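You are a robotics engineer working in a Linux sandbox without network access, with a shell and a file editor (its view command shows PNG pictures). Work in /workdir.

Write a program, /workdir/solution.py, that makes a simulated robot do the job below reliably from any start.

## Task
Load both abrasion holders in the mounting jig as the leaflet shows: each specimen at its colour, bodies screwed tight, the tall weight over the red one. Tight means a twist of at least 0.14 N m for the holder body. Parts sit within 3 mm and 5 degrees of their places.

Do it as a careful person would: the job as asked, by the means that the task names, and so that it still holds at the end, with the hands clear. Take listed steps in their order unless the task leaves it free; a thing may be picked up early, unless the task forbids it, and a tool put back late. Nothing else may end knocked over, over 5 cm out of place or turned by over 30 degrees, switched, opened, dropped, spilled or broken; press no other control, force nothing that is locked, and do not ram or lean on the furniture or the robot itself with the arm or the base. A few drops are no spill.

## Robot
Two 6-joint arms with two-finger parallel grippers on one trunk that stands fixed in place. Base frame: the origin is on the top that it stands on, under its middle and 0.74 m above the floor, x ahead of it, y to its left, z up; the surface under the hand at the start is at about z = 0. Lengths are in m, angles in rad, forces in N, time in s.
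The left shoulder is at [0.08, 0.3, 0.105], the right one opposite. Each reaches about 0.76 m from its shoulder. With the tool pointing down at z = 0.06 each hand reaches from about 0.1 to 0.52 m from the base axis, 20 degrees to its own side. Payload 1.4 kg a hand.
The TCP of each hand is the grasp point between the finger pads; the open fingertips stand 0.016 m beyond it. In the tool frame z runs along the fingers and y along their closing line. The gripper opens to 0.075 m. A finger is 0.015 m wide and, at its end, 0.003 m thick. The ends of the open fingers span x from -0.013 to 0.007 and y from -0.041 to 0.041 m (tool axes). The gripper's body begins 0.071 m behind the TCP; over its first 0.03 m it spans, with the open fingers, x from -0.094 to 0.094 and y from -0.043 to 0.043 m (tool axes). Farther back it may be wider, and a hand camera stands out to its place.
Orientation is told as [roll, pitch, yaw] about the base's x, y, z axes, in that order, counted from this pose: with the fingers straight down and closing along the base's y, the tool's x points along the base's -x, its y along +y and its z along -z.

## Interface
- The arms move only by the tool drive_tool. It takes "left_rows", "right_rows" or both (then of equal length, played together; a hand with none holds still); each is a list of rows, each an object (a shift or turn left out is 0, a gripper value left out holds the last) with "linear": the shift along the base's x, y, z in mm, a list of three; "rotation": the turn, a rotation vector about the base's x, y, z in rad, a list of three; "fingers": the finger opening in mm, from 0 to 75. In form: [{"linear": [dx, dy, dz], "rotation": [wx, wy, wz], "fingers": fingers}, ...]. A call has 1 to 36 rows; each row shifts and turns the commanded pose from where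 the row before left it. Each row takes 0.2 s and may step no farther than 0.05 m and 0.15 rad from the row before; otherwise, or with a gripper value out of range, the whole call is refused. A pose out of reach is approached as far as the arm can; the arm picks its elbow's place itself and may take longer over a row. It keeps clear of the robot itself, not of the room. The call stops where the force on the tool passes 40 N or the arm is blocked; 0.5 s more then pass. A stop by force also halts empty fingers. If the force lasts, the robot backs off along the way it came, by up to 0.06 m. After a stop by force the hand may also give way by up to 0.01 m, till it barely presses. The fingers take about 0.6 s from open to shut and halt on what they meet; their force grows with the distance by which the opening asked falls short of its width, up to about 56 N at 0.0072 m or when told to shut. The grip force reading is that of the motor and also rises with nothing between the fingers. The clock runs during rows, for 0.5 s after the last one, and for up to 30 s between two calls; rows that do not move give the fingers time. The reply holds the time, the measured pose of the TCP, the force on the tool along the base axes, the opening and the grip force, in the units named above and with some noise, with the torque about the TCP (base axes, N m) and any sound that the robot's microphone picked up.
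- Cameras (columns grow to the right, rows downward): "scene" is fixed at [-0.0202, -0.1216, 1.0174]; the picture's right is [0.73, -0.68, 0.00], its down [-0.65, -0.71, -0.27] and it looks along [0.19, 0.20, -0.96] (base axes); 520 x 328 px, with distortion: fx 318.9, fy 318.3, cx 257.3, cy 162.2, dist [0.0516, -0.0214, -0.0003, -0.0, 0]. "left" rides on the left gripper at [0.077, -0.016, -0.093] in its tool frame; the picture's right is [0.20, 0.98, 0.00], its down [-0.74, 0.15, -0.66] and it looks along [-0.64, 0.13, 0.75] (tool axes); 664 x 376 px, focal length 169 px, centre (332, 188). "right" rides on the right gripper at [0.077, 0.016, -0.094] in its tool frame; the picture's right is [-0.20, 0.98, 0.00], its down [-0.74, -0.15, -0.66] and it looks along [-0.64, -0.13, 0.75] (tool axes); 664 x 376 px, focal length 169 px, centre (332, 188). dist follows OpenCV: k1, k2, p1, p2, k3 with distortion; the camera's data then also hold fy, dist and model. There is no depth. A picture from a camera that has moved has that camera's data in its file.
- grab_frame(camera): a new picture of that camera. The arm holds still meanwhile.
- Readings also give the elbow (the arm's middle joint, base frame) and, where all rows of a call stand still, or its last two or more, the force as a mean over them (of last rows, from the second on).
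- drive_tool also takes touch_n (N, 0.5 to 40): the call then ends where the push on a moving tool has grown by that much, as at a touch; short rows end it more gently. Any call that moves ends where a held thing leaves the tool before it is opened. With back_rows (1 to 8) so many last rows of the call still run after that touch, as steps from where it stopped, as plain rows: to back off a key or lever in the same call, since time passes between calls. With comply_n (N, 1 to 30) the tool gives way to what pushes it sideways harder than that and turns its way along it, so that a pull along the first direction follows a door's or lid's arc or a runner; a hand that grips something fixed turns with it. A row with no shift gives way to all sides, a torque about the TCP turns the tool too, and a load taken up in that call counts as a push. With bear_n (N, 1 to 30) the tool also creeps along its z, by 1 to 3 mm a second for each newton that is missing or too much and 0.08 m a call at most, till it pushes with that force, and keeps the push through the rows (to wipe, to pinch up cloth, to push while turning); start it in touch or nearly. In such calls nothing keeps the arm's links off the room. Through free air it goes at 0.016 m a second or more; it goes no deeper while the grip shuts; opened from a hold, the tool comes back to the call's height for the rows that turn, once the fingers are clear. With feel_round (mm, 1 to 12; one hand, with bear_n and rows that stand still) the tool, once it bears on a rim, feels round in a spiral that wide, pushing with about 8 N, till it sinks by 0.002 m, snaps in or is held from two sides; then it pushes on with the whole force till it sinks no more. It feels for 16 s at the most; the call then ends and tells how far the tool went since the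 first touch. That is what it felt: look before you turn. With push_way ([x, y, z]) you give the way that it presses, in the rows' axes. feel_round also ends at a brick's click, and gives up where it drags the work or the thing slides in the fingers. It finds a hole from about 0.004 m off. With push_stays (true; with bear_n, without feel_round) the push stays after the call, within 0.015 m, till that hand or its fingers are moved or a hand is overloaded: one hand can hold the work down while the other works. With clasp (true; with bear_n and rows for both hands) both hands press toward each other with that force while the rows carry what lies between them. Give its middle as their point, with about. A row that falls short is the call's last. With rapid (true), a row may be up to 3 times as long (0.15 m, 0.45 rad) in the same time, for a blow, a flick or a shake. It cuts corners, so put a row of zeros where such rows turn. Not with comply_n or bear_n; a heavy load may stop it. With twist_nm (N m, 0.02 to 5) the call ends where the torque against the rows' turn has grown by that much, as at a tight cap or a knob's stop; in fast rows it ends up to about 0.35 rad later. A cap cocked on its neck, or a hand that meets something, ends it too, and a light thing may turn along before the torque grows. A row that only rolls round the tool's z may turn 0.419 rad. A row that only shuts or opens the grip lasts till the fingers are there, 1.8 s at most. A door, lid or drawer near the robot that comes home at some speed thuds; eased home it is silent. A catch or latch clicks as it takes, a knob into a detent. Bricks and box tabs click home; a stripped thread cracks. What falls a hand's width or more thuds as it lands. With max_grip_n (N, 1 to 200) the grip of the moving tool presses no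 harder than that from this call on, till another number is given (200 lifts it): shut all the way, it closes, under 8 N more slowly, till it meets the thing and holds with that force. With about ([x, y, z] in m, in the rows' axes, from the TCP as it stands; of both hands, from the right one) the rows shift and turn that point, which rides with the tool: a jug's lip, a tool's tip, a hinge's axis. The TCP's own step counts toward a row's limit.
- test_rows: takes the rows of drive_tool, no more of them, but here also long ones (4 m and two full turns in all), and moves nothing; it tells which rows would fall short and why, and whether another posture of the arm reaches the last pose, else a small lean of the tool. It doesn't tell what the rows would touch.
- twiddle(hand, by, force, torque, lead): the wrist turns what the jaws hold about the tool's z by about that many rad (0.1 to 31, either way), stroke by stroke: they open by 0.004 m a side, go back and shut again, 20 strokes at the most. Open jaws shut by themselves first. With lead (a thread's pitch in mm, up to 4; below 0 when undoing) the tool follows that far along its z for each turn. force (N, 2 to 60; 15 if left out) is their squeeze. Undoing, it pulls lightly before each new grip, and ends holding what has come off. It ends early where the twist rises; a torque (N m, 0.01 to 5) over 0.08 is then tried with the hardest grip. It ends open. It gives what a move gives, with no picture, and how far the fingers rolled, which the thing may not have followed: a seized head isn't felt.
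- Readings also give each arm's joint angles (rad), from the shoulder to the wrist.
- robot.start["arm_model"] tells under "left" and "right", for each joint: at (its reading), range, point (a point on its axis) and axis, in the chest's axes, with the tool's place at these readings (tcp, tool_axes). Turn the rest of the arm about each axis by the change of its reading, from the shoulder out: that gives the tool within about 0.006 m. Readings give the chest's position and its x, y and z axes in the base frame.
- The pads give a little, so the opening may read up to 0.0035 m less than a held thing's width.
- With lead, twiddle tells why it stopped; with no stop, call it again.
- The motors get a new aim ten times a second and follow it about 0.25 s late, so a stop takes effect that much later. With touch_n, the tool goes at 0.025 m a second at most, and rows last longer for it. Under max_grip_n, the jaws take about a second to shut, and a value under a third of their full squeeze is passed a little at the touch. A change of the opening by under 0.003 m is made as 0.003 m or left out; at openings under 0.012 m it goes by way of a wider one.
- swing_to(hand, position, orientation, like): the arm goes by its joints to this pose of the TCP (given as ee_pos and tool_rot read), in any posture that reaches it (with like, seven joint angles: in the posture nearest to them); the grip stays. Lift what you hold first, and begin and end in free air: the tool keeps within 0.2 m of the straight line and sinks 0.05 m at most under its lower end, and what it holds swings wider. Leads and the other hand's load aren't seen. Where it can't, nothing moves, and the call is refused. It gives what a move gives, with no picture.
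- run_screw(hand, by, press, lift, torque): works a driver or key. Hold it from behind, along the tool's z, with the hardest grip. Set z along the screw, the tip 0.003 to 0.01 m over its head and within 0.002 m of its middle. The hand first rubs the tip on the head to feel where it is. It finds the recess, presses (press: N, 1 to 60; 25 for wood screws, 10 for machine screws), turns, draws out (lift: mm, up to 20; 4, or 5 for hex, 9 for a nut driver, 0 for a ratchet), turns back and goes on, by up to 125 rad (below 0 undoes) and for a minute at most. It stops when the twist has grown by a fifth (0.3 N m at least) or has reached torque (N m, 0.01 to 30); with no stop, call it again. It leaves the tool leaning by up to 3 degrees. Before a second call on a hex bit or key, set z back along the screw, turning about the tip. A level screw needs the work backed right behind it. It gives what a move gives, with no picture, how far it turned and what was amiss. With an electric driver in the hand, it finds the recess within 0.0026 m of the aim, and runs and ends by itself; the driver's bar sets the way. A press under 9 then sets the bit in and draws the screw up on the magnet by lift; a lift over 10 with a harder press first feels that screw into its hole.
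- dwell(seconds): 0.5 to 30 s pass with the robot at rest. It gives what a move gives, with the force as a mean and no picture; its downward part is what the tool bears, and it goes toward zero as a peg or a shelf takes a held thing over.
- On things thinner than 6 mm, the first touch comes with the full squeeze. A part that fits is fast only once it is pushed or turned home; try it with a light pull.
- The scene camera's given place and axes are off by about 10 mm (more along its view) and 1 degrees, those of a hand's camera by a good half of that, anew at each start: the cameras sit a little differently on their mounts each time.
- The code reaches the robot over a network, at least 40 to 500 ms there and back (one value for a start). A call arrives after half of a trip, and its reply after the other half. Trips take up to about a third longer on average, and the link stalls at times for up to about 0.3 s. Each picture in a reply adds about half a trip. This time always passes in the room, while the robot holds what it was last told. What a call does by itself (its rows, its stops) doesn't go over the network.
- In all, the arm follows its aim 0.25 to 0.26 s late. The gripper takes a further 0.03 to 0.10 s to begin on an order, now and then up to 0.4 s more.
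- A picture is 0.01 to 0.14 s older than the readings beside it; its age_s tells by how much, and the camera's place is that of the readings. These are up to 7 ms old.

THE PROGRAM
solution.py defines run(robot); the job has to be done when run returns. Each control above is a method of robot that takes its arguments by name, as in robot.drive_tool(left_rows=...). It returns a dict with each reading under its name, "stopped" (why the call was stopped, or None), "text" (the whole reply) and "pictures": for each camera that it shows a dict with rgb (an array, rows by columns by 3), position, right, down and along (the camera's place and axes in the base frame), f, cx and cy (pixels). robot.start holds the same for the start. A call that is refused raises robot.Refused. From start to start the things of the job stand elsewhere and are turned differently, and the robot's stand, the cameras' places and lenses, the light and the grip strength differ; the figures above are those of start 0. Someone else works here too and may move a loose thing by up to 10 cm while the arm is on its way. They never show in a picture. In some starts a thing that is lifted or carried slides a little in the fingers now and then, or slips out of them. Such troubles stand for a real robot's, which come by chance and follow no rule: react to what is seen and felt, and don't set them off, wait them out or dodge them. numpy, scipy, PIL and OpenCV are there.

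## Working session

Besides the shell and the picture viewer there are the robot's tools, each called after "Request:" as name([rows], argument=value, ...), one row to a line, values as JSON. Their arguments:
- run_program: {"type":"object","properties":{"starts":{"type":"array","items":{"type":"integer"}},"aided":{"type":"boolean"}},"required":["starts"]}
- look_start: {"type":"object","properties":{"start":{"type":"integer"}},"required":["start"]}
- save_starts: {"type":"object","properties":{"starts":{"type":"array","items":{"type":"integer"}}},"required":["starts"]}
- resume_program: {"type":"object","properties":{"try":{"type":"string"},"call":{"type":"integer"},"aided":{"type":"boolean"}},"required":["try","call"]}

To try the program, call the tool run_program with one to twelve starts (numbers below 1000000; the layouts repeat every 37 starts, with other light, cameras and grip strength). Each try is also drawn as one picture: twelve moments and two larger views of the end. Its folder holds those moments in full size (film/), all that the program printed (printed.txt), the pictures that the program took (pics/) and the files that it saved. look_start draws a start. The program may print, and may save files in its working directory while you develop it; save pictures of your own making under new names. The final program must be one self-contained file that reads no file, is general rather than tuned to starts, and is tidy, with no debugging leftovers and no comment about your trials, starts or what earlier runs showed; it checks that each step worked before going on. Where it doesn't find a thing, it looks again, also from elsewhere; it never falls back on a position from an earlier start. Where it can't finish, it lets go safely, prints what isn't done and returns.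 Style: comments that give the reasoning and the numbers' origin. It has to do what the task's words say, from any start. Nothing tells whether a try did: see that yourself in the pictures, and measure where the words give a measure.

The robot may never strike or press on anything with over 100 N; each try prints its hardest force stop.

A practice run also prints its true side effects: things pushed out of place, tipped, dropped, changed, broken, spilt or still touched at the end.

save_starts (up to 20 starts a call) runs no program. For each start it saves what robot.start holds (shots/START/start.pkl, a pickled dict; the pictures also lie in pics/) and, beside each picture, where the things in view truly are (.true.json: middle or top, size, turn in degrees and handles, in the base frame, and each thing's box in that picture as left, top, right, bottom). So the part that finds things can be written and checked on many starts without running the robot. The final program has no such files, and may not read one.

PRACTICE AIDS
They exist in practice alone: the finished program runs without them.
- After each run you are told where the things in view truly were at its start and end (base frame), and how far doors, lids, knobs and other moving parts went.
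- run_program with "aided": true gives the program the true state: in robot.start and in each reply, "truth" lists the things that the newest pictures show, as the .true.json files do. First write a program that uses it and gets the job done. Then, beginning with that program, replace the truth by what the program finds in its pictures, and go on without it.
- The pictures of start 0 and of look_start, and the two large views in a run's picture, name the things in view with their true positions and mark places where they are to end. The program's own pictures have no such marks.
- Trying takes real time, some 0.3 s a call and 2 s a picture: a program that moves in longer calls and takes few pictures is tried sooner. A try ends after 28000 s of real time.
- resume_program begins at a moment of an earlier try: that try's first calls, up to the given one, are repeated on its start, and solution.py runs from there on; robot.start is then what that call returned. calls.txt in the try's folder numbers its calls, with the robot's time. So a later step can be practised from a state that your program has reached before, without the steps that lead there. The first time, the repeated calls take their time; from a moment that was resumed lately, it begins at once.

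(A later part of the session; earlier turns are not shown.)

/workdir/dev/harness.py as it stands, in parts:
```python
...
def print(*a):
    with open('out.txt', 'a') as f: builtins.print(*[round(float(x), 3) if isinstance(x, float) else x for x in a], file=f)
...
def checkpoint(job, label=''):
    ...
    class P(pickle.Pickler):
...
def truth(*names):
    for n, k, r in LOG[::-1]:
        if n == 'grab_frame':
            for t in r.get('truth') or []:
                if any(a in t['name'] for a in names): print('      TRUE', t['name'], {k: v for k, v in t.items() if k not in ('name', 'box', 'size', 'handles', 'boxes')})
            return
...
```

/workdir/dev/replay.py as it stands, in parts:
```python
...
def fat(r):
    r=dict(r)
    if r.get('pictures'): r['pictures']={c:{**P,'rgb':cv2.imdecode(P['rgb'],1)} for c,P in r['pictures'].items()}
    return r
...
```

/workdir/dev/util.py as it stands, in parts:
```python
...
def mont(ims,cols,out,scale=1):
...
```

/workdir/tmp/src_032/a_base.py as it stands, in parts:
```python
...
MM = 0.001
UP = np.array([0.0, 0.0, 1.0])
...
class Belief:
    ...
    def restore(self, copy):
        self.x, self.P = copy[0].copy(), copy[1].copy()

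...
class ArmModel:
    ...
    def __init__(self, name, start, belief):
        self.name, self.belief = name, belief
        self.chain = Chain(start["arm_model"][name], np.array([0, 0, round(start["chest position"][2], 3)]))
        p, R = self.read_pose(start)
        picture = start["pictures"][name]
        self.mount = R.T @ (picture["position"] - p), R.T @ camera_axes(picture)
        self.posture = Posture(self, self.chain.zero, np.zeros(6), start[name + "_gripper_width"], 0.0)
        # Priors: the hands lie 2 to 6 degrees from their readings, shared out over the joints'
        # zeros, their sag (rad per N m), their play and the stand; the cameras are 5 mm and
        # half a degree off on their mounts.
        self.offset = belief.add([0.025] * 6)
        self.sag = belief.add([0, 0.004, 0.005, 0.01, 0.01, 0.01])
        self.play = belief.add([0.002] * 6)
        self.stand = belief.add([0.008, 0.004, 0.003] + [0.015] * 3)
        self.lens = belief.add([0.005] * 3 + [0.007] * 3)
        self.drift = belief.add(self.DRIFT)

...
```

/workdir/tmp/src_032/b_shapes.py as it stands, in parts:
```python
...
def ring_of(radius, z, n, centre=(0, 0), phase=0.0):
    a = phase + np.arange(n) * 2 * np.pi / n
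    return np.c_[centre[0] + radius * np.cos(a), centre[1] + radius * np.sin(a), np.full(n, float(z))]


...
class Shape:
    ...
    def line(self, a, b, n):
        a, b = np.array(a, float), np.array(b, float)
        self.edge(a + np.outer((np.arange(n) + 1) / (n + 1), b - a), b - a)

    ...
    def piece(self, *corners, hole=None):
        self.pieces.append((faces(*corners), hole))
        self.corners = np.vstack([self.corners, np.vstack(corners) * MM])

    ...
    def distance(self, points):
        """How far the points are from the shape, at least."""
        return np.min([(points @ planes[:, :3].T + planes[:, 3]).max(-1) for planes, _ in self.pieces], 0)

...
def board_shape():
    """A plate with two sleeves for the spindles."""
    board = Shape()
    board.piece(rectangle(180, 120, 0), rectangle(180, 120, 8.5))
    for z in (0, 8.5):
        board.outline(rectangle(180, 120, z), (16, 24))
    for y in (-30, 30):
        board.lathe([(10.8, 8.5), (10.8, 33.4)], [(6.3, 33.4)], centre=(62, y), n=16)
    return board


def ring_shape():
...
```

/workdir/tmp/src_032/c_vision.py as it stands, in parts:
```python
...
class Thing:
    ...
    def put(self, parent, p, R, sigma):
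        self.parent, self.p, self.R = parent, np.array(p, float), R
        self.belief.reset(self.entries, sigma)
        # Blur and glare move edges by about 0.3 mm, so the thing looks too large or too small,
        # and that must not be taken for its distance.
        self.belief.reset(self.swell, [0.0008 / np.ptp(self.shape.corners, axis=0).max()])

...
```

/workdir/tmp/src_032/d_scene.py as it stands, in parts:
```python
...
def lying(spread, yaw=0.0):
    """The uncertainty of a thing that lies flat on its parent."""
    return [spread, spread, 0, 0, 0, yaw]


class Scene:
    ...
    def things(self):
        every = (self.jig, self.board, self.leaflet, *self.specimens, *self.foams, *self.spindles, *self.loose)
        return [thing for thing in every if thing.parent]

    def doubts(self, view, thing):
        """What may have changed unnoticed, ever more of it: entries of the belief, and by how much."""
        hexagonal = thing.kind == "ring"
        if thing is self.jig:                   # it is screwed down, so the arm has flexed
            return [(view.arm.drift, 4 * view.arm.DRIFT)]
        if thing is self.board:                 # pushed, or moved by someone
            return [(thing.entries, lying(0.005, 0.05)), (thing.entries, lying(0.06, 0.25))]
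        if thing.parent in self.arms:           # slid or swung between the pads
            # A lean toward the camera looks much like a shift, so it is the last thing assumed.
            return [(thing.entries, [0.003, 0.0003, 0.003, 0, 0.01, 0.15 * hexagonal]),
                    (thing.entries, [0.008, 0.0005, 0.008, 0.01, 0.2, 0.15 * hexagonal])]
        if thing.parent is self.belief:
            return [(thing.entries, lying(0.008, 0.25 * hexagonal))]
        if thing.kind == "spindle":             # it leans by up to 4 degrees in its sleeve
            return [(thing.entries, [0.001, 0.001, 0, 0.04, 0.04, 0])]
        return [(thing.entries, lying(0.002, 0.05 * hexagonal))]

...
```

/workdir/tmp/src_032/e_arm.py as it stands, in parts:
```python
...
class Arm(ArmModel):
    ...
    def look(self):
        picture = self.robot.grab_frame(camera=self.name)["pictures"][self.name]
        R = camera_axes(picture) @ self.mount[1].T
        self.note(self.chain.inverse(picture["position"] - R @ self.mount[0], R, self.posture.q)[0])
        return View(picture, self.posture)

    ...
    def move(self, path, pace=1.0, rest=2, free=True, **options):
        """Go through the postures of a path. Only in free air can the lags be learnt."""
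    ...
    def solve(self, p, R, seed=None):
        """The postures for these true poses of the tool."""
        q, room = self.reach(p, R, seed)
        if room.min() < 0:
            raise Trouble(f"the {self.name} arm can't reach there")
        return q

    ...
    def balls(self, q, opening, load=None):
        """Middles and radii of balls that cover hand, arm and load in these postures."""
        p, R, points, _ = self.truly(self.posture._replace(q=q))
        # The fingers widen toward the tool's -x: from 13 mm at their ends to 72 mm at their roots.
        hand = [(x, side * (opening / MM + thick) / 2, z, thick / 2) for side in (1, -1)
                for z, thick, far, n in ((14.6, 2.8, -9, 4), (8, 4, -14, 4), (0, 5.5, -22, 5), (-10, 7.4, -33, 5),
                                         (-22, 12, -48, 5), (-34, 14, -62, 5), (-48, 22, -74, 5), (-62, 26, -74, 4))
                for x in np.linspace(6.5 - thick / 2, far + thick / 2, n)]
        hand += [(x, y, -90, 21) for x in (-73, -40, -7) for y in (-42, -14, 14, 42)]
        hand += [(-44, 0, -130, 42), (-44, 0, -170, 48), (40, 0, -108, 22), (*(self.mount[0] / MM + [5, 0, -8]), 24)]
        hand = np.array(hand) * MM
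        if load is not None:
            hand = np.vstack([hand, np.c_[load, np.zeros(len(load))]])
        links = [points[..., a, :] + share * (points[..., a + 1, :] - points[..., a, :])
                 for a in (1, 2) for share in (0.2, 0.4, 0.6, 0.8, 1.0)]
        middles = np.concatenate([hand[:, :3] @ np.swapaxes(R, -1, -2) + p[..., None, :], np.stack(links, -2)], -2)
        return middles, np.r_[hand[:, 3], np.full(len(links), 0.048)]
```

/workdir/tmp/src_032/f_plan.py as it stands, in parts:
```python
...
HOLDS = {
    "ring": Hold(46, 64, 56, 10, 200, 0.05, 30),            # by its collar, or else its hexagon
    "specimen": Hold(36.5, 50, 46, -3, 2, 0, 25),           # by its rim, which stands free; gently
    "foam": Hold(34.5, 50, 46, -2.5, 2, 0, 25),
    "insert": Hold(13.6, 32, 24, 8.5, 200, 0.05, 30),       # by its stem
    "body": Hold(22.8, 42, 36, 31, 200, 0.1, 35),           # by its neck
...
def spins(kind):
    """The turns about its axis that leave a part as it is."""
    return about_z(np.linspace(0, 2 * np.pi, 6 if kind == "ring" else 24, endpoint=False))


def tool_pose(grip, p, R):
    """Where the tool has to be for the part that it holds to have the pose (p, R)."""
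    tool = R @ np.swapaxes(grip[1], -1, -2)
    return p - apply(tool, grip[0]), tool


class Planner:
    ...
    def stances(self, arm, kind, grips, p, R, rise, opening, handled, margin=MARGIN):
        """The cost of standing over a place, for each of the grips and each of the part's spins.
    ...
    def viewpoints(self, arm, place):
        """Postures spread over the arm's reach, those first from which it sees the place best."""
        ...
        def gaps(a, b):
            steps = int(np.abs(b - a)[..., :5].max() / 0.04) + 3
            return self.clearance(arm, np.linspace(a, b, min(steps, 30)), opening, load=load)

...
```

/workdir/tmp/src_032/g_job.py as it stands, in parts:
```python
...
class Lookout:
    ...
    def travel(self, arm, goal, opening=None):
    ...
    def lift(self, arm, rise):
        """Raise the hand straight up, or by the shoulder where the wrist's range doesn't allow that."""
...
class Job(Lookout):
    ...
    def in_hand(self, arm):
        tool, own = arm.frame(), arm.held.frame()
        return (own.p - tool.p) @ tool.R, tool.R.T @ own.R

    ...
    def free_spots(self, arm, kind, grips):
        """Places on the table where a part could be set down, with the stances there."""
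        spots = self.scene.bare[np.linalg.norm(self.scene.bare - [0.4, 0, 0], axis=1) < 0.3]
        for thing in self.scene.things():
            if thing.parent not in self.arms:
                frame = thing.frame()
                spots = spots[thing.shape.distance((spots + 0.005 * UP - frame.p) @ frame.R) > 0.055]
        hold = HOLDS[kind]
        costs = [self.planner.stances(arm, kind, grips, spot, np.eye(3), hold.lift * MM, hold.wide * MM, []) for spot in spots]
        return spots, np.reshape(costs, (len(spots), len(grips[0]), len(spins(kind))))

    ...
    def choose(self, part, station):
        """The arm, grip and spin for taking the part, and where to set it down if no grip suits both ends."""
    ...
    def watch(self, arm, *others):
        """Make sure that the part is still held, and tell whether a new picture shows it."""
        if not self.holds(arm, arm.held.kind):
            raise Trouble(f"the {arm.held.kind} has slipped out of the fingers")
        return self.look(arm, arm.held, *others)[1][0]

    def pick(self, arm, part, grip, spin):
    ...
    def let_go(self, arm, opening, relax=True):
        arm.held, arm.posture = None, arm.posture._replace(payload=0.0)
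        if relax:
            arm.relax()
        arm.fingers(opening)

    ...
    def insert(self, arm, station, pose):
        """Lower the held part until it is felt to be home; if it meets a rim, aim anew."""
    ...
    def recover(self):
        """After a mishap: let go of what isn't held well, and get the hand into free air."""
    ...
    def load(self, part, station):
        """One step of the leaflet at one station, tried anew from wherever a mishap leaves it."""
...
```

```bash
cd /workdir && cat dev/build.py dev/harness.py dev/resume.sh dev/brief.sh dev/replay.py dev/see.py tmp/m1.py; ls runs; df -h /workdir | tail -1
```

```text
import sys,glob,re
main=sys.argv[1] if len(sys.argv)>1 else None
src=''
for f in sorted(glob.glob('/workdir/src/[a-z]_*.py')):
    t=open(f).read()
    t=re.sub(r'^from [a-z]_\w+ import \*.*\n','',t,flags=re.M)
    if main=='final': t=''.join(l for l in t.splitlines(True) if not l.rstrip().endswith('# dev'))
    src+=t
if main!='final':
    if main: src+='\n\n'+open(main).read()
    src+='\n\n'+open('/workdir/dev/harness.py').read()
open('/workdir/solution.py','w').write(src); compile(src,'solution.py','exec'); print(len(src.splitlines()),'lines')
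_run = run
LOG, OFFSET, LIVE = [], 0, None
import builtins
np.set_printoptions(precision=3, suppress=True, linewidth=200)
def print(*a):
    with open('out.txt', 'a') as f: builtins.print(*[round(float(x), 3) if isinstance(x, float) else x for x in a], file=f)
def _pk():
    import pickle, sys, types
    m = types.ModuleType(__name__); m.__dict__.update(globals()); sys.modules.setdefault(__name__, m)
    for k, v in globals().items():
        if isinstance(v, type): setattr(sys.modules[__name__], k, v)
    return pickle
def checkpoint(job, label=''):
    pickle = _pk()
    class P(pickle.Pickler):
        def persistent_id(self, o):
            if o is LIVE: return 'robot'
            if isinstance(o, Shape): return ('shape', [k for k, v in SHAPES.items() if v is o][0])
            if isinstance(o, dict) and ('pictures' in o or 'stopped' in o): return ('reply', {k: v for k, v in o.items() if k not in ('pictures', 'truth')}.items().__iter__().__reduce__()[1][0])
            if isinstance(o, View): return 'none'
    n = len(LOG) + OFFSET
    P(open('ck_%d.pkl' % n, 'wb')).dump(job); print('== ck', n, label)
def restore(run, n):
    global OFFSET
    pickle = _pk(); OFFSET = n
    class U(pickle.Unpickler):
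        def find_class(self, m, k): return globals()[k] if k in globals() and not m.startswith(('numpy', 'scipy', 'builtins')) else super().find_class(m, k)
        def persistent_load(self, p): return LIVE if p == 'robot' else None if p == 'none' else SHAPES[p[1]] if p[0] == 'shape' else dict(p[1])
    job = U(open('/workdir/runs/%s/ck_%d.pkl' % (run, n), 'rb')).load()
    for t in job.scene.things() + [job.scene.probe]:
        if not hasattr(t, 'swell'): t.swell = job.belief.add([0.0008 / np.ptp(t.shape.corners[:, 0])])
    return job
def truth(*names):
    for n, k, r in LOG[::-1]:
        if n == 'grab_frame':
            for t in r.get('truth') or []:
                if any(a in t['name'] for a in names): print('      TRUE', t['name'], {k: v for k, v in t.items() if k not in ('name', 'box', 'size', 'handles', 'boxes')})
            return
def run(robot):
    import pickle, time, traceback
    global LIVE
    log = LOG
    def slim(r):
        r = dict(r)
        if r.get('pictures'):
            r['pictures'] = {c: {**P, 'rgb': cv2.imencode('.png', P['rgb'])[1]} for c, P in r['pictures'].items()}
        return r
    class Logged:
        start, Refused = robot.start, robot.Refused
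        def __getattr__(self, name):
            def call(**k):
                try:
                    r = getattr(robot, name)(**k)
                except robot.Refused as e:
                    log.append((name, k, str(e))); raise
                log.append((name, k, slim(r))); return r
            return call
    t0 = time.time(); LIVE = Logged()
    try:
        _run(LIVE)
    except BaseException:
        print(traceback.format_exc()); builtins.print(traceback.format_exc()[-200:])
    pickle.dump((slim(robot.start), log), open('log.pkl', 'wb'))
    builtins.print('calls', len(log), 'pictures', sum(n == 'grab_frame' for n, _, _ in log), 'real %.0fs cpu %.0fs' % (time.time() - t0, time.process_time()))
# resume.sh run n count 'extra code'
cd /workdir; (cat tmp/m3.py; echo "RESUME=('$1',$2,'''$4'''); COUNT=$3") > tmp/m4.py; python dev/build.py tmp/m4.py
for r in "$@"; do echo "=== $r"; grep -e WIDE -e '^[a-z]' -e blocked -e 'placed.*False' -e 'placed.*None' -e '== ck' -e Traceback -e Error runs/$r/out.txt | cut -c1-130 | awk '/^== ck/{h=$0;next}{if(h){print h;h=""};print}' | uniq -c | sed 's/^ *1 //' | head -${N:-40}; done
"""replay(run, hook, source): run a logged try offline. hook(G, view, thing, good, n) is called after each locate."""
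import sys,os,pickle,types,numpy as np,cv2
sys.path[:0]=['/workdir/tmp']; from mont import mont
np.set_printoptions(precision=3,suppress=True,linewidth=200)
class End(BaseException): pass
def load(run):
    st,log=pickle.load(open('/workdir/runs/%s/log.pkl'%run,'rb')); return fat(st),log
def fat(r):
    r=dict(r)
    if r.get('pictures'): r['pictures']={c:{**P,'rgb':cv2.imdecode(P['rgb'],1)} for c,P in r['pictures'].items()}
    return r
def module(source):
    m=types.ModuleType('sol'); sys.modules['sol']=m; exec(compile(open(source).read(),source,'exec'),m.__dict__); return m
def replay(run,hook=None,source=None,prep=None,quiet=True):
    st,log=load(run); G=module(source or '/workdir/runs/%s/solution.py'%run); G.N=0
    class R:
        start=st
        class Refused(Exception): pass
        def __getattr__(s,name):
            def call(**k):
                if G.N>=len(log) or log[G.N][0]!=name: raise End('log ends at %d'%G.N)
                r=log[G.N][2]; G.N+=1
                if isinstance(r,str): raise R.Refused(r)
                G.LAST=r=fat(r); G.LOG.append((name,k,r)); return r
            return call
    if hook:
        old=G.Scene.locate
        def locate(s,view,thing,*a,**k):
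            good=old(s,view,thing,*a,**k); G.SCENE=s; hook(G,view,thing,good,G.N); return good
        G.Scene.locate=locate
    G.checkpoint=lambda job,*a: setattr(G,'JOB',job); G.print=(lambda *a:None) if quiet else print
    if prep: prep(G)
    G.LIVE=R()
    try: G._run(G.LIVE)
    except End as e: print(e)
    except Exception as e: print('ended with',repr(e))
    return G
def crop(v,things,others=(),half=40,k=5,gam=0.7,label='',draw=True):
    t=things[0]; c=v.camera(); f=t.frame(v.posture); mid=f.p+f.R@(t.shape.corners.max(0)+t.shape.corners.min(0))/2
    u=v.project((mid-c.p)@c.R).clip(0,v.size-1).astype(int)
    im=np.pad((255*(v.image.clip(0,255)/255)**gam).astype('u1'),((half,half),(half,half),(0,0)))[u[1]:u[1]+2*half,u[0]:u[0]+2*half]
    im=cv2.resize(im,None,fx=k,fy=k,interpolation=cv2.INTER_CUBIC)
    for t,col in zip(things if draw else [],[(255,0,255),(0,255,255),(255,255,0),(0,255,0)]*4):
        P,_=v.edges(t,t.frame(v.posture),c,others)
        for p in v.project(P)-u+half: cv2.circle(im,tuple(np.round(((p+.5)*k-.5)*16).astype(int)),20,col,-1,cv2.LINE_AA,4)
    im=np.ascontiguousarray(im[::-1,::-1]); cv2.putText(im,label,(3,14),0,0.45,(255,0,0),1,cv2.LINE_AA); return im
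"""see.py run kind first last [half scale cols]: replay; print believed vs true and crop each fit of that kind within calls first..last -> tmp/a.png"""
import sys; sys.path.insert(0,'/workdir/dev'); from replay import *
run,kind,first,last=sys.argv[1],sys.argv[2],int(sys.argv[3]),int(sys.argv[4])
half,k,cols=[int(a) for a in sys.argv[5:8]] or (45,4,4)
ims=[]
def hook(G,v,t,good,n):
    if n>last: raise End()
    if kind in t.kind and n>=first:
        f=t.frame(v.posture); c=f.p+f.R[:,2]*t.shape.corners[:,2].max()/2
        tr=sorted([(np.linalg.norm(np.subtract(x['centre'],c)),x['centre'],x['yaw'],x['tilt']) for x in G.LAST.get('truth') or [] if kind in x['name']])[:1]
        print(n,good,(c*1000).round(1),'yaw %.1f tilt %.1f'%(np.degrees(G.yaw_of(f.R))%60,np.degrees(np.arccos(f.R[2,2]))),'sw %.3f'%G.JOB.belief.x[t.swell][0],[(x[1],x[2]%60,x[3]) for x in tr])
        ims.append(crop(v,[t],G.SCENE.things(),half,k,label=str(n),draw=not os.environ.get('RAW')))
replay(run,hook); mont(ims,cols,'tmp/a.png',1.0)
VERBOSE=True
def run(robot):
    job=Job(robot); job.survey()
    print([ (p.kind,p.parent and p.frame().p) for p in job.scene.loose])
    try:
        for part,s in job.steps():
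            checkpoint(job,(part.kind,s)); job.load(part,s); truth(part.kind.split()[0])
        builtins.print('DONE')
    except Trouble as t:
        builtins.print('GAVE UP',part.kind,s,t)
    checkpoint(job,'end')
    job.finish()
002_start1
004_start0
005_start0
006_start0
007_start0
008_start0
008_start1
008_start11
008_start15
008_start16
008_start21
008_start23
008_start24
008_start25
008_start29
008_start35
008_start9
009_start4
009_start7
010_start0
011_start0
012_start0
013_start0
014_start0
015_start0
016_start0
017_start0
018_start0
019_start0
020_start0
021_start0
022_start1
022_start10
022_start11
022_start3
022_start4
022_start5
022_start6
022_start7
022_start8
022_start9
023_start0
023_start1
023_start4
023_start7
024_start11
024_start12
024_start13
024_start14
024_start15
024_start16
024_start17
024_start18
024_start3
024_start5
024_start6
024_start9
025_start9
026_start9
027_start9
028_start9
029_start9
030_start9
031_start6
032_start11
032_start15
032_start21
032_start24
032_start32
032_start43
/dev/vda        252G  5.5G   76G   7% /
```

```bash
cd /workdir && cat tmp/m3.py; cat dev/feas.py; grep -h '== ck' runs/032_start11/out.txt; ls runs/032_start11 | head -40; python -c "
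import json,glob
f=sorted(glob.glob('shots/*/pics/*scene*.true.json'))[0]
d=json.load(open(f))
for t in (d if isinstance(d,list) else d['things']): print({k:v for k,v in t.items() if k in('name','size','centre')})
"
```

```text
VERBOSE=True
def run(robot):
    run_name,n,extra=RESUME
    job=restore(run_name,n); S=job.scene
    for arm in job.arms: arm.reply=robot.start
    exec(extra,globals(),locals())
    steps=[(p,s) for p,s in job.plan] if hasattr(job,'plan') else [(p,s) for p,s in old_steps(job)]
    try:
        for part,s in steps[:COUNT]:
            checkpoint(job,(part.kind,s)); job.load(part,s); truth(part.kind.split()[0])
        builtins.print('DONE')
    except Trouble as t:
        builtins.print('GAVE UP',part.kind,s,t)
    checkpoint(job,'end')
def old_steps(job):
    done=[p for st in job.stacks for p in st]; out=[]
    every=list(job.steps())
    for i in range(0,14,2):
        left=[p for p,_ in every[i:i+2] if p not in done]
        free=[s for s in (0,1) if len(job.stacks[s])<=i//2]
        out+=list(zip(left,free))
    return out
"""Offline: planning costs over all layouts from the truth."""
import sys,pickle,types,time; sys.path.insert(0,'/workdir/src')
import g_job; from g_job import *
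L=pickle.load(open('/workdir/tmp/layouts.pkl','rb'))
FIX={3:(.332,.11,-90),5:(.332,.01,-90),11:(.365,-.105,-45),19:(.332,-.05,-90),21:(.25,.2,-90),23:(.39,.125,-135),28:(.332,-.19,-90)}
out=[]; g_job.print=lambda *a: out.append(a)
def make(s):
    st=pickle.load(open('/workdir/shots/%d/start.pkl'%s,'rb')); job=Job(types.SimpleNamespace(start=st)); S=job.scene; B=job.belief
    j=FIX.get(s) or (*L[s]['jig'][0],L[s]['jig'][1]); S.jig.put(B,[j[0],j[1],0],about_z(np.radians(j[2])),[0]*6)
    S.colours={S.jig:('blue','red'),S.board:('blue','red')}
    for t in L[s]['things']:
        kind=t['name'].replace('holder ','').replace('loading ','').replace('specimen board','board')
        c=[x for x in (S.board,S.leaflet,*S.loose) if x.kind==kind and not x.parent]
        if c: c[0].put(B,[*t['centre'][:2],0],about_z(np.radians(t['yaw'])),[0]*6)
    S.stock_board(); S.bare=np.array([(x,y,0) for x in np.arange(.16,.6,.04) for y in np.arange(-.4,.41,.04)])
    for a in job.arms: a.posture=a.posture._replace(q=job.planner.hub(a,PARKED)); a.parked=True
    return job
if __name__=='__main__':
  for s in map(int,sys.argv[1:]):
    job=make(s); line=''
    for part,stn in job.steps():
        if not part.parent: line+=' ??'; job.assume_seated(part,stn); continue
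        try:
            arm,g,y,spot=job.choose(part,stn); o=out[-1]; line+=' %s%s%.1f/%.0f%s'%(part.kind[:2],o[3][0].upper(),o[4],o[8]/.12,'' if spot is None else '*')
        except Trouble as e: line+=' %sXXX'%part.kind[:2]
        job.assume_seated(part,stn)
        if part.kind=='body':
            try: job.stroke(stn); line+='(%.1f)'%out[-1][3]
            except Trouble: line+='(XXX)'
    print(s,line,flush=True)
== ck 54 ('ring', 0)
== ck 95 ('ring', 1)
== ck 131 ('specimen', 0)
== ck 186 ('specimen', 1)
== ck 226 ('foam', 0)
== ck 274 ('foam', 1)
== ck 323 ('insert', 0)
== ck 351 ('insert', 1)
== ck 388 ('body', 0)
== ck 504 ('body', 1)
== ck 616 ('spindle', 0)
== ck 649 ('spindle', 1)
== ck 683 ('low weight', 0)
== ck 709 ('tall weight', 1)
== ck 740 end
calls.txt
ck_131.pkl
ck_186.pkl
ck_226.pkl
ck_274.pkl
ck_323.pkl
ck_351.pkl
ck_388.pkl
ck_504.pkl
ck_54.pkl
ck_616.pkl
ck_649.pkl
ck_683.pkl
ck_709.pkl
ck_740.pkl
ck_95.pkl
film
film.png
log.pkl
out.txt
pics
printed.txt
solution.py
{'name': 'blue specimen disc', 'centre': [0.353, 0.408, 0.021], 'size': [0.038, 0.038, 0.002]}
{'name': 'foam disc', 'centre': [0.413, 0.407, 0.022], 'size': [0.038, 0.038, 0.003]}
{'name': 'holder insert', 'centre': [0.186, -0.195, 0.01], 'size': [0.038, 0.038, 0.02]}
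{'name': 'holder spindle', 'centre': [0.35, 0.286, 0.058], 'size': [0.018, 0.018, 0.095]}
{'name': 'low loading weight', 'centre': [0.38, -0.102, 0.01], 'size': [0.054, 0.051, 0.02]}
{'name': 'holder ring', 'centre': [0.145, 0.185, 0.008], 'size': [0.05, 0.058, 0.016]}
{'name': 'red specimen disc', 'centre': [0.352, 0.348, 0.021], 'size': [0.038, 0.038, 0.002]}
{'name': 'foam disc', 'centre': [0.412, 0.347, 0.022], 'size': [0.038, 0.038, 0.003]}
{'name': 'holder insert', 'centre': [0.144, 0.032, 0.01], 'size': [0.038, 0.038, 0.02]}
{'name': 'holder spindle', 'centre': [0.41, 0.285, 0.058], 'size': [0.018, 0.018, 0.095]}
{'name': 'tall loading weight', 'centre': [0.294, -0.097, 0.016], 'size': [0.054, 0.051, 0.031]}
{'name': 'holder body', 'centre': [0.17, -0.076, 0.024], 'size': [0.055, 0.055, 0.048]}
{'name': 'holder body', 'centre': [0.369, 0.017, 0.024], 'size': [0.055, 0.055, 0.048]}
{'name': 'specimen board', 'centre': [0.382, 0.347, 0.017], 'size': [0.18, 0.12, 0.034]}
{'name': 'leaflet', 'centre': [0.579, 0.11, 0.133], 'size': [0.42, 0.193, 0.265]}
```

```bash
cd /workdir && ls runs/032_start11/pics | sed -n '1,5p' && python - <<'E'
import sys; sys.path.insert(0,'dev')
from replay import *
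st,log=load('032_start11')
fr=[(i,r) for i,(n,k,r) in enumerate(log) if n=='grab_frame']
print(len(fr),[i for i,_ in fr][:70])
E
```

```text
000_left.json
000_left.png
000_right.json
000_right.png
000_scene.json
185 [7, 9, 11, 13, 15, 17, 19, 21, 24, 26, 28, 30, 32, 34, 36, 38, 42, 45, 50, 53, 64, 66, 68, 71, 72, 75, 78, 80, 84, 86, 94, 101, 103, 105, 108, 110, 113, 116, 118, 120, 122, 124, 130, 136, 138, 140, 143, 144, 147, 150, 152, 159, 166, 169, 175, 178, 192, 194, 196, 199, 200, 203, 206, 208, 211, 214, 217, 220, 231, 233]
```

```bash
cd /workdir && python - <<'E'
import sys; sys.path.insert(0,'dev')
from replay import *
st,log=load('032_start11')
ims=[]
for i in (231,280,622,159):
    while log[i][0]!='grab_frame': i+=1
    r=fat(log[i][2]); P=list(r['pictures'].values())[0]
    im=P['rgb'][::-1,::-1][100:376,130:534]
    ims.append(cv2.resize(im,None,fx=1.8,fy=1.8,interpolation=cv2.INTER_CUBIC))
mont(ims,2,'tmp/a.png',1.0)
E
```

```text
(no output)
```

View /workdir/tmp/a.png

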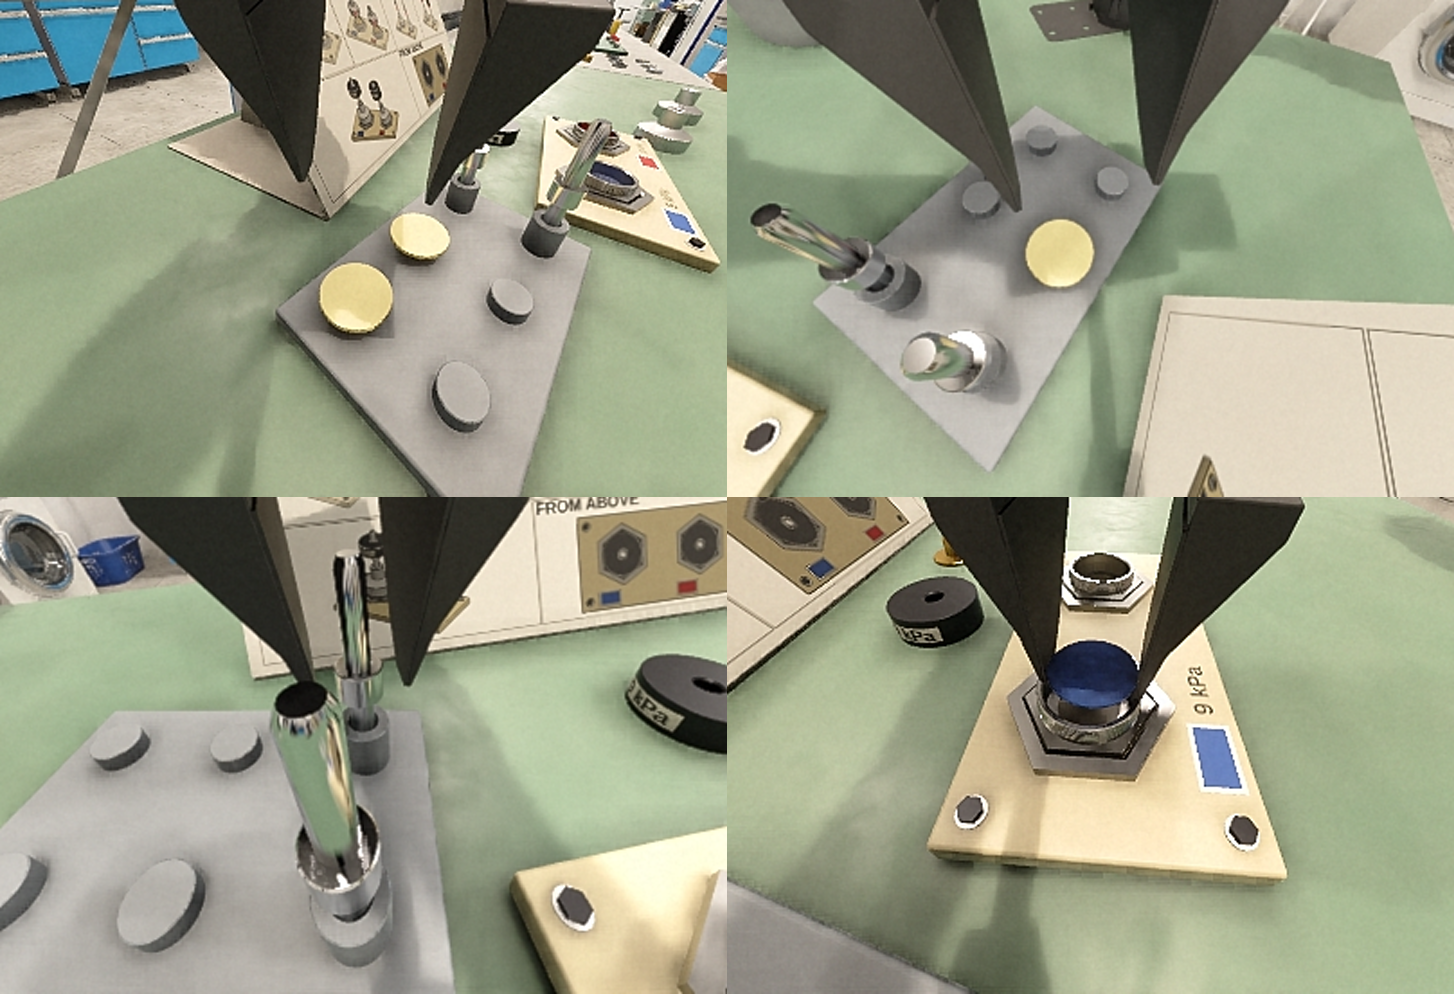

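```bash
cd /workdir && python - <<'E'
import sys; sys.path.insert(0,'dev')
from replay import *
ims=[]
for run in ('023_start0','023_start4','024_start17','024_start3'):
    st,log=load(run); c=[]
    for i,(n,k,r) in enumerate(log):
        if n=='grab_frame':
            P=list(r['pictures'].values())[0]
            for t in r.get('truth') or []:
                if 'spindle' in t['name'] and t['tilt']>45:
                    d=np.subtract(t['centre'],P['position']); l=np.array([d@P['right'],d@P['down'],d@P['along']])
                    u=l[:2]/l[2]*P['f']+[P['cx'],P['cy']]
                    if l[2]>0 and 30<u[0]<630 and 30<u[1]<346: c.append((np.linalg.norm(d),i,u,t))
    c.sort(key=lambda x:x[0]); last=-99
    for d,i,u,t in c[:1]+c[len(c)//3:len(c)//3+1]:
        print(run,i,round(d,3),t['centre'],t['tilt'],t['yaw'],t['size'])
        P=list(fat(log[i][2])['pictures'].values())[0]; u=u.astype(int); h=70
        im=np.pad(P['rgb'],((h,h),(h,h),(0,0)))[u[1]:u[1]+2*h,u[0]:u[0]+2*h][::-1,::-1]
        ims.append(cv2.resize(im,None,fx=3,fy=3,interpolation=cv2.INTER_CUBIC))
mont(ims,3,'tmp/a.png',1.0)
E
```

```text
Traceback (most recent call last):
  File "<stdin>", line 20, in <module>
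  File "/workdir/tmp/mont.py", line 4, in mont
    h=max(i.shape[0] for i in ims);w=max(i.shape[1] for i in ims)
ValueError: max() iterable argument is empty
```

View /workdir/tmp/a.png

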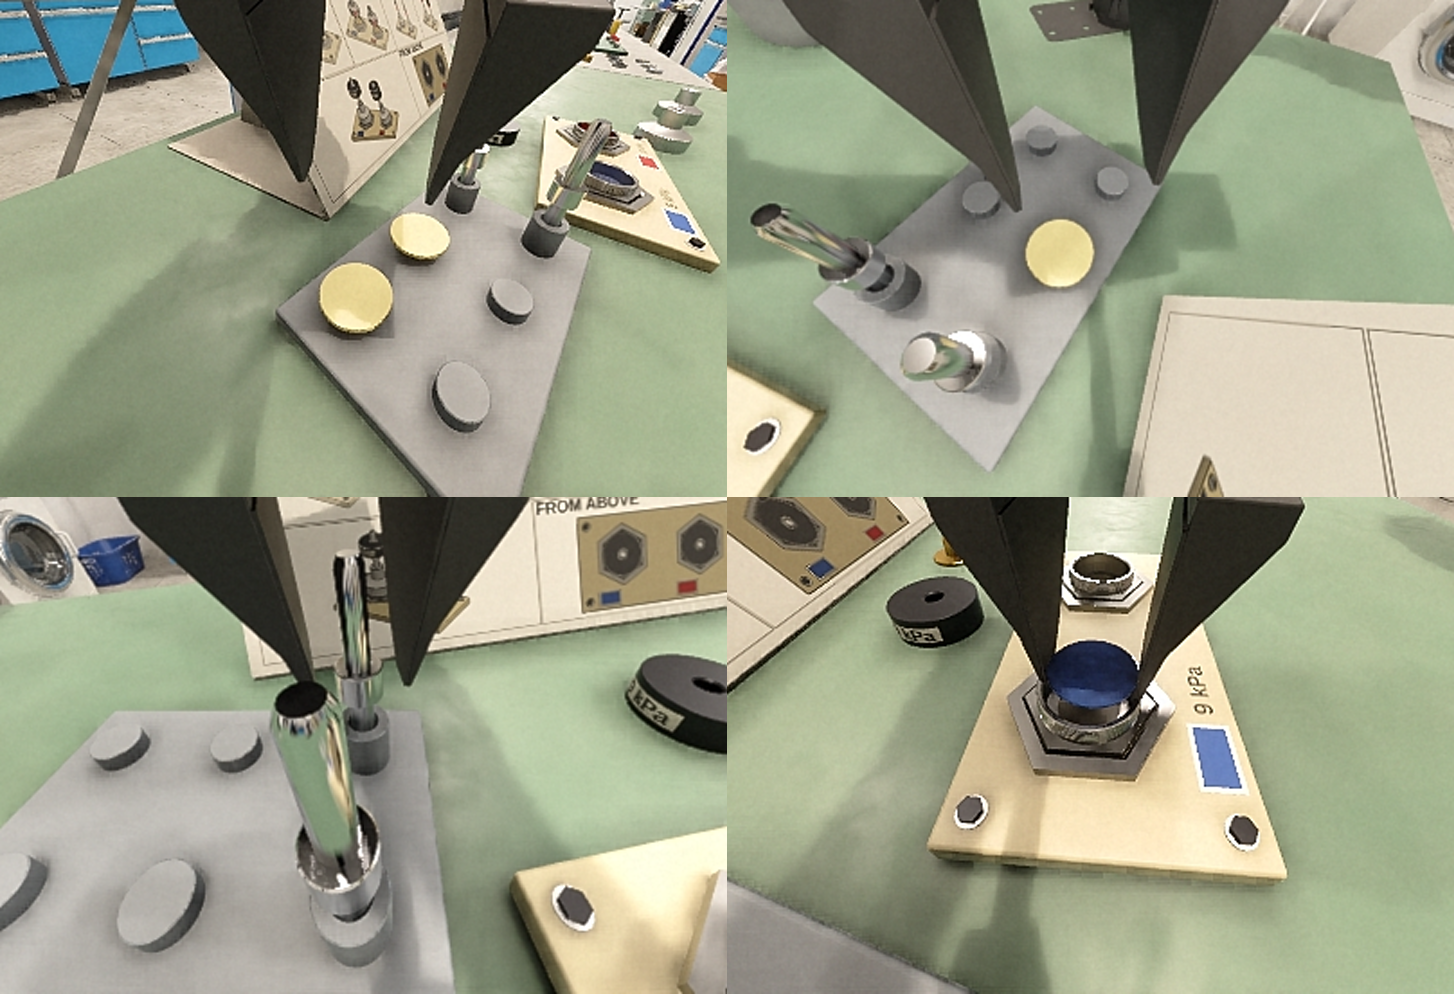

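```bash
cd /workdir && python - <<'E'
import sys; sys.path.insert(0,'dev')
from replay import *
ims=[]
for run in ('023_start0','023_start4','024_start17','024_start3'):
    st,log=load(run); c=[]
    for i,(n,k,r) in enumerate(log):
        if n=='grab_frame':
            P=list(r['pictures'].values())[0]
            for t in r.get('truth') or []:
                if 'spindle' in t['name'] and t['centre'][2]<0.04:
                    d=np.subtract(t['centre'],P['position']); l=np.array([d@P['right'],d@P['down'],d@P['along']])
                    u=l[:2]/l[2]*P['f']+[P['cx'],P['cy']]
                    if l[2]>0 and 30<u[0]<630 and 30<u[1]<346: c.append((np.linalg.norm(d),i,u,t))
    c.sort(key=lambda x:x[0]); last=-99
    for d,i,u,t in c[:1]+c[len(c)//3:len(c)//3+1]:
        print(run,i,round(d,3),t['centre'],t['tilt'],t['yaw'],t['size'])
        P=list(fat(log[i][2])['pictures'].values())[0]; u=u.astype(int); h=70
        im=np.pad(P['rgb'],((h,h),(h,h),(0,0)))[u[1]:u[1]+2*h,u[0]:u[0]+2*h][::-1,::-1]
        ims.append(cv2.resize(im,None,fx=3,fy=3,interpolation=cv2.INTER_CUBIC))
mont(ims,3,'tmp/a.png',1.0)
E
```

```text
Traceback (most recent call last):
  File "<stdin>", line 20, in <module>
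  File "/workdir/tmp/mont.py", line 4, in mont
    h=max(i.shape[0] for i in ims);w=max(i.shape[1] for i in ims)
ValueError: max() iterable argument is empty
```

```bash
cd /workdir && python - <<'E'
import re
p='src/d_scene.py'; s=open(p).read()
s=s.replace('''        if thing.parent in self.arms:           # slid or swung between the pads
            # A lean toward''','''        if thing.parent in self.arms:           # slid or swung between the pads
            if self.gaps(thing.frame().p[None]).min() < 0.012:
                return []       # the rim of its seat, just under it, would pass for it
            # A lean toward''')
s=s.replace('''    def doubts(self, view, thing):''','''    def gaps(self, points):
        """How far the points are from the nearest thing that isn't in a hand."""
        frames = {thing: thing.frame() for thing in self.things() if thing.parent not in self.arms}
        return np.min([thing.shape.distance((points - f.p) @ f.R) for thing, f in frames.items()], 0)

    def doubts(self, view, thing):''')
open(p,'w').write(s)
p='src/g_job.py'; s=open(p).read()
s=s.replace('''        for thing in self.scene.things():
            if thing.parent not in self.arms:
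                frame = thing.frame()
                spots = spots[thing.shape.distance((spots + 0.005 * UP - frame.p) @ frame.R) > 0.055]
''','''        spots = spots[self.scene.gaps(spots + 0.005 * UP) > 0.055]
''')
open(p,'w').write(s)
p='src/e_arm.py'; s=open(p).read()
s=s.replace("from 13 mm at their ends to 72 mm at their roots","from 13 mm at their ends to 100 mm at their roots")
s=s.replace("(-48, 22, -74, 5), (-62, 26, -74, 4))","(-48, 22, -78, 5), (-64, 26, -98, 6))")
s=s.replace('''        hand += [(x, y, -90, 21) for x in (-73, -40, -7) for y in (-42, -14, 14, 42)]
''','''        hand += [(x, y, -90, 21) for x in (-73, -40, -7) for y in (-42, -14, 14, 42)]
        hand += [(-86, y, -76, 12) for y in range(-40, 41, 16)]
''')
open(p,'w').write(s)
p='src/b_shapes.py'; s=open(p).read()
s=s.replace('"""A plate with two sleeves for the spindles."""','"""A plate with two sleeves for the spindles and four pedestals for the discs."""')
s=s.replace('''centre=(62, y), n=16)
''','''centre=(62, y), n=16)
        for x in (-60, 0):
            board.piece(ring_of(10, 8.5, 12, (x, y)), ring_of(10, 20, 12, (x, y)))
''')
open(p,'w').write(s)
E
cat > tmp/drops.py <<'E'
def drop(job, part, place, st=0):
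    arm, grip, spin, _ = job.choose(part, st); job.pick(arm, part, grip, spin)
    if place is not None:
        c = job.planner.stances(arm, part.kind, tuple(g[None] for g in job.in_hand(arm)), place, np.eye(3), 0.002, HOLDS[part.kind].wide * MM, [])[0]
        R = spins(part.kind)[c.argmin()]; print('drop', part.kind, c.min(), place)
        job.travel(arm, arm.solve(*tool_pose(job.in_hand(arm), place, R))); job.watch(arm)
        arm.move(arm.line(*tool_pose(job.in_hand(arm), place, R)), rest=3)
    f = part.frame(); job.let_go(arm, HOLDS[part.kind].wide * MM, False)
    part.put(job.belief, f.p * [1, 1, 0] + 0.01 * UP, np.eye(3), lying(0.01)); job.lift(arm, 0.03); job.look(arm); truth(part.kind.split()[0])
def run(robot):
    job = restore('032_start11', 131); S = job.scene
    for arm in job.arms: arm.reply = robot.start
    def on(t, *p): f = t.frame(); return f.p + f.R @ np.array(p) * MM
    def bare(near):
        s = S.bare[S.gaps(S.bare + 0.005 * UP) > 0.06]; return s[np.linalg.norm(s - near, axis=1).argmin()]
    job.guide = lambda kind, st: S.jig if kind == 'ring' else job.stacks[st][0]
    for part, place in ((S.specimens[0], lambda: bare([0.25, 0.25, 0]) + 0.04 * UP), (S.specimens[1], lambda: on(S.board, 6, -30, 45)),
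                        (S.foams[0], lambda: on(S.jig, 5, -33, 50)), (S.foams[1], lambda: on(S.board, -30, 0, 50)),
                        (S.loose[2], lambda: on(S.jig, -50, 12, 46)), (S.spindles[0], lambda: None), (S.spindles[1], lambda: bare([0.25, -0.2, 0]) + 0.05 * UP),
                        (S.loose[4], lambda: on(S.jig, 58, 12, 46))):
        try: drop(job, part, place())
        except Trouble as t: print('trouble', part.kind, t); job.recover()
        checkpoint(job, part.kind)
    for at in (S.jig.frame().p, S.board.frame().p, S.spindles[1].frame().p):
        for arm in job.arms:
            for q in job.planner.viewpoints(arm, at)[:3]:
                job.travel(arm, q, 0.075); job.look(arm)
    truth('disc', 'holder'); checkpoint(job, 'end')
E
python dev/build.py tmp/drops.py
```

```text
2094 lines
```

Request:
resume_program(try="032_start11", call=131, aided=true)

```text
start 11: the program ran to its end; ended at 231 s after 25 calls; force stops 0; side effects: none; picture: runs/033_start11/film.png
truly, at the start (base frame, m): holder ring middle [0.106, 0.17, 0.008], turned 158.0 degrees; blue specimen disc middle [0.223, 0.149, 0.021], turned -57.0 degrees; foam disc middle [0.274, 0.181, 0.022], turned -57.0 degrees; holder insert middle [0.621, -0.24, 0.01], turned 69.0 degrees; holder spindle middle [0.289, 0.046, 0.058], turned -57.0 degrees; low loading weight middle [0.462, -0.045, 0.01], turned -146.0 degrees; holder ring middle [0.247, -0.153, 0.008], turned -142.0 degrees; red specimen disc middle [0.256, 0.098, 0.021], turned -57.0 degrees; foam disc middle [0.306, 0.131, 0.022], turned -57.0 degrees; holder insert middle [0.551, -0.093, 0.01], turned -162.0 degrees; holder spindle middle [0.34, 0.078, 0.058], turned -57.0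 degrees; tall loading weight middle [0.58, -0.164, 0.016], turned -50.0 degrees; holder body middle [0.413, -0.266, 0.024], turned 23.0 degrees; holder body middle [0.479, -0.403, 0.024], turned -91.0 degrees; specimen board middle [0.281, 0.114, 0.017], turned -57.0 degrees; leaflet middle [0.567, 0.102, 0.133], turned -44.0 degrees
truly, at the end (base frame, m): holder ring middle [0.336, -0.067, 0.02], turned 76.0 degrees; blue specimen disc middle [0.252, 0.278, 0.001], turned 15.0 degrees; foam disc middle [0.274, 0.181, 0.022], turned -57.0 degrees; holder insert middle [0.621, -0.24, 0.01], turned 69.0 degrees; holder spindle middle [0.289, 0.046, 0.058], turned -57.0 degrees; low loading weight middle [0.462, -0.045, 0.01], turned -146.0 degrees; holder ring middle [0.413, -0.145, 0.02], turned -165.0 degrees; red specimen disc middle [0.256, 0.098, 0.021], turned -57.0 degrees; foam disc middle [0.306, 0.131, 0.022], turned -57.0 degrees; holder insert middle [0.551, -0.093, 0.01], turned -162.0 degrees; holder spindle middle [0.34, 0.078, 0.058], turned -57.0 degrees; tall loading weight middle [0.58, -0.164, 0.016], turned -50.0 degrees; holder body middle [0.413, -0.266, 0.024], turned 23.0 degrees; holder body middle [0.479, -0.403, 0.024], turned -91.0 degrees; specimen board middle [0.281, 0.114, 0.017], turned -57.0 degrees; leaflet middle [0.567, 0.102, 0.133], turned -44.0 degrees
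 2052, in checkpoint
    P(open('ck_%d.pkl' % n, 'wb')).dump(job); print('== ck', n, label)
    ~~~~~~~~~~~~~~~~~~~~~~~~~~~~~~~~~~~^^^^^
AttributeError: Can't get local object 'run.<locals>.<lambda>'

calls 25 pictures 8 real 38s cpu 3s
```

```bash
cd /workdir && sed -i "s/    job.guide = lambda kind, st: .*/    Job.guide = lambda self, kind, st: S.jig if kind == 'ring' else job.stacks[st][0]/" tmp/drops.py && python dev/build.py tmp/drops.py
```

```text
2094 lines
```

Request:
resume_program(try="032_start11", call=131, aided=true)

```text
start 11: the program ran to its end; ended at 540 s after 248 calls; force stops 0; side effects: none; picture: runs/034_start11/film.png
truly, at the start (base frame, m): holder ring middle [0.106, 0.17, 0.008], turned 158.0 degrees; blue specimen disc middle [0.223, 0.149, 0.021], turned -57.0 degrees; foam disc middle [0.274, 0.181, 0.022], turned -57.0 degrees; holder insert middle [0.621, -0.24, 0.01], turned 69.0 degrees; holder spindle middle [0.289, 0.046, 0.058], turned -57.0 degrees; low loading weight middle [0.462, -0.045, 0.01], turned -146.0 degrees; holder ring middle [0.247, -0.153, 0.008], turned -142.0 degrees; red specimen disc middle [0.256, 0.098, 0.021], turned -57.0 degrees; foam disc middle [0.306, 0.131, 0.022], turned -57.0 degrees; holder insert middle [0.551, -0.093, 0.01], turned -162.0 degrees; holder spindle middle [0.34, 0.078, 0.058], turned -57.0 degrees; tall loading weight middle [0.58, -0.164, 0.016], turned -50.0 degrees; holder body middle [0.413, -0.266, 0.024], turned 23.0 degrees; holder body middle [0.479, -0.403, 0.024], turned -91.0 degrees; specimen board middle [0.281, 0.114, 0.017], turned -57.0 degrees; leaflet middle [0.567, 0.102, 0.133], turned -44.0 degrees
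truly, at the end (base frame, m): holder ring middle [0.336, -0.067, 0.02], turned 76.0 degrees; blue specimen disc middle [0.251, 0.28, 0.001], turned 15.0 degrees; foam disc middle [0.274, 0.183, 0.022], turned -57.0 degrees; holder insert middle [0.621, -0.24, 0.01], turned 69.0 degrees; holder spindle middle [0.29, 0.046, 0.058], turned -53.0 degrees; low loading weight middle [0.462, -0.045, 0.01], turned -146.0 degrees; holder ring middle [0.414, -0.145, 0.02], turned -165.0 degrees; red specimen disc middle [0.259, 0.091, 0.021], turned -59.0 degrees; foam disc middle [0.265, 0.139, 0.012], turned -60.0 degrees; holder insert middle [0.336, -0.068, 0.03], turned -155.0 degrees; holder spindle middle [0.21, -0.203, 0.048], turned -105.0 degrees; tall loading weight middle [0.58, -0.164, 0.016], turned -50.0 degrees; holder body middle [0.356, -0.291, 0.021], turned 35.0 degrees; holder body middle [0.479, -0.403, 0.024], turned -91.0 degrees; specimen board middle [0.281, 0.114, 0.017], turned -57.0 degrees
calls 248 pictures 78 real 357s cpu 30s
```

```bash
cd /workdir && grep -v -e settle -e ' fit ' runs/034_start11/out.txt | cut -c1-170 | grep -v -e 'TRUE.*board' | awk '!s[$0]++' | head -70
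```

```text
  choose specimen 0 left 0.67 take 0.634 tilt 0.12 0 0.008 None
   gripped specimen 0.037 5.9
drop specimen 0.099 [0.24 0.28 0.04]
      TRUE blue specimen disc {'centre': [0.251, 0.28, 0.001], 'yaw': 15.0, 'tilt': 0, 'foot_top_z': [0.0, 0.002]}
      TRUE red specimen disc {'centre': [0.256, 0.098, 0.021], 'yaw': -57.0, 'tilt': 0, 'foot_top_z': [0.02, 0.022]}
== ck 155 specimen
  choose specimen 0 right 0.668 take 0.639 tilt 0.12 0 0.008 None
   gripped specimen 0.037 2.9
drop specimen 0.031 [0.249 0.094 0.045]
      TRUE red specimen disc {'centre': [0.259, 0.091, 0.021], 'yaw': -59.0, 'tilt': 0, 'foot_top_z': [0.02, 0.022]}
== ck 180 specimen
  choose foam 0 left 0.584 take 0.548 tilt 0.12 0 0.008 None
   gripped foam 0.033 2.0
drop foam inf [ 0.34  -0.138  0.05 ]
trouble foam the left arm can't reach there
== ck 200 foam
  choose foam 0 left 1.128 take 0.862 tilt 0.36 0 0.008 None
   gripped foam 0.035 1.9
drop foam 0.278 [0.255 0.14  0.05 ]
      TRUE foam disc {'centre': [0.274, 0.183, 0.022], 'yaw': -57.0, 'tilt': 0, 'foot_top_z': [0.02, 0.023]}
      TRUE foam disc {'centre': [0.265, 0.139, 0.012], 'yaw': -60.0, 'tilt': 0, 'foot_top_z': [0.01, 0.013]}
== ck 222 foam
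  choose insert 0 right 1.189 take 0.929 tilt 0.36 0 0.008 None
   gripped insert 0.014 54.1
drop insert 0.27 [ 0.332 -0.068  0.046]
      TRUE holder insert {'centre': [0.621, -0.24, 0.01], 'yaw': 69.0, 'tilt': 0, 'foot_top_z': [0.0, 0.02]}
      TRUE holder insert {'centre': [0.336, -0.068, 0.03], 'yaw': -155.0, 'tilt': 31, 'foot_top_z': [0.008, 0.052]}
== ck 253 insert
  choose spindle 0 right 0.508 take 0.479 tilt 0.12 0 0.008 None
   gripped spindle 0.017 53.8
      TRUE holder spindle {'centre': [0.289, 0.046, 0.058], 'yaw': -53.0, 'tilt': 0, 'foot_top_z': [0.01, 0.105]}
      TRUE holder spindle {'centre': [0.34, 0.078, 0.058], 'yaw': -57.0, 'tilt': 0, 'foot_top_z': [0.01, 0.105]}
== ck 269 spindle
  choose spindle 0 right 0.575 take 0.459 tilt 0.24 0 0.008 None
   gripped spindle 0.017 54.8
drop spindle 0.203 [ 0.2  -0.2   0.05]
      TRUE holder spindle {'centre': [0.29, 0.046, 0.058], 'yaw': -53.0, 'tilt': 0, 'foot_top_z': [0.01, 0.105]}
      TRUE holder spindle {'centre': [0.21, -0.203, 0.048], 'yaw': -105.0, 'tilt': 0, 'foot_top_z': [0.0, 0.095]}
== ck 291 spindle
  choose body 0 right 0.002 take 0.002 tilt 0.0 0 0.008 None
   gripped body 0.023 53.9
drop body 0.012 [ 0.409 -0.144  0.046]
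      TRUE holder body {'centre': [0.356, -0.291, 0.021], 'yaw': 35.0, 'tilt': 118, 'foot_top_z': [-0.023, 0.066]}
      TRUE holder body {'centre': [0.479, -0.403, 0.024], 'yaw': -91.0, 'tilt': 0, 'foot_top_z': [0.0, 0.048]}
== ck 313 body
      TRUE holder ring {'centre': [0.336, -0.067, 0.02], 'yaw': 76.0, 'tilt': 0, 'foot_top_z': [0.012, 0.028]}
      TRUE holder ring {'centre': [0.414, -0.145, 0.02], 'yaw': -165.0, 'tilt': 0, 'foot_top_z': [0.012, 0.028]}
== ck 379 end
```

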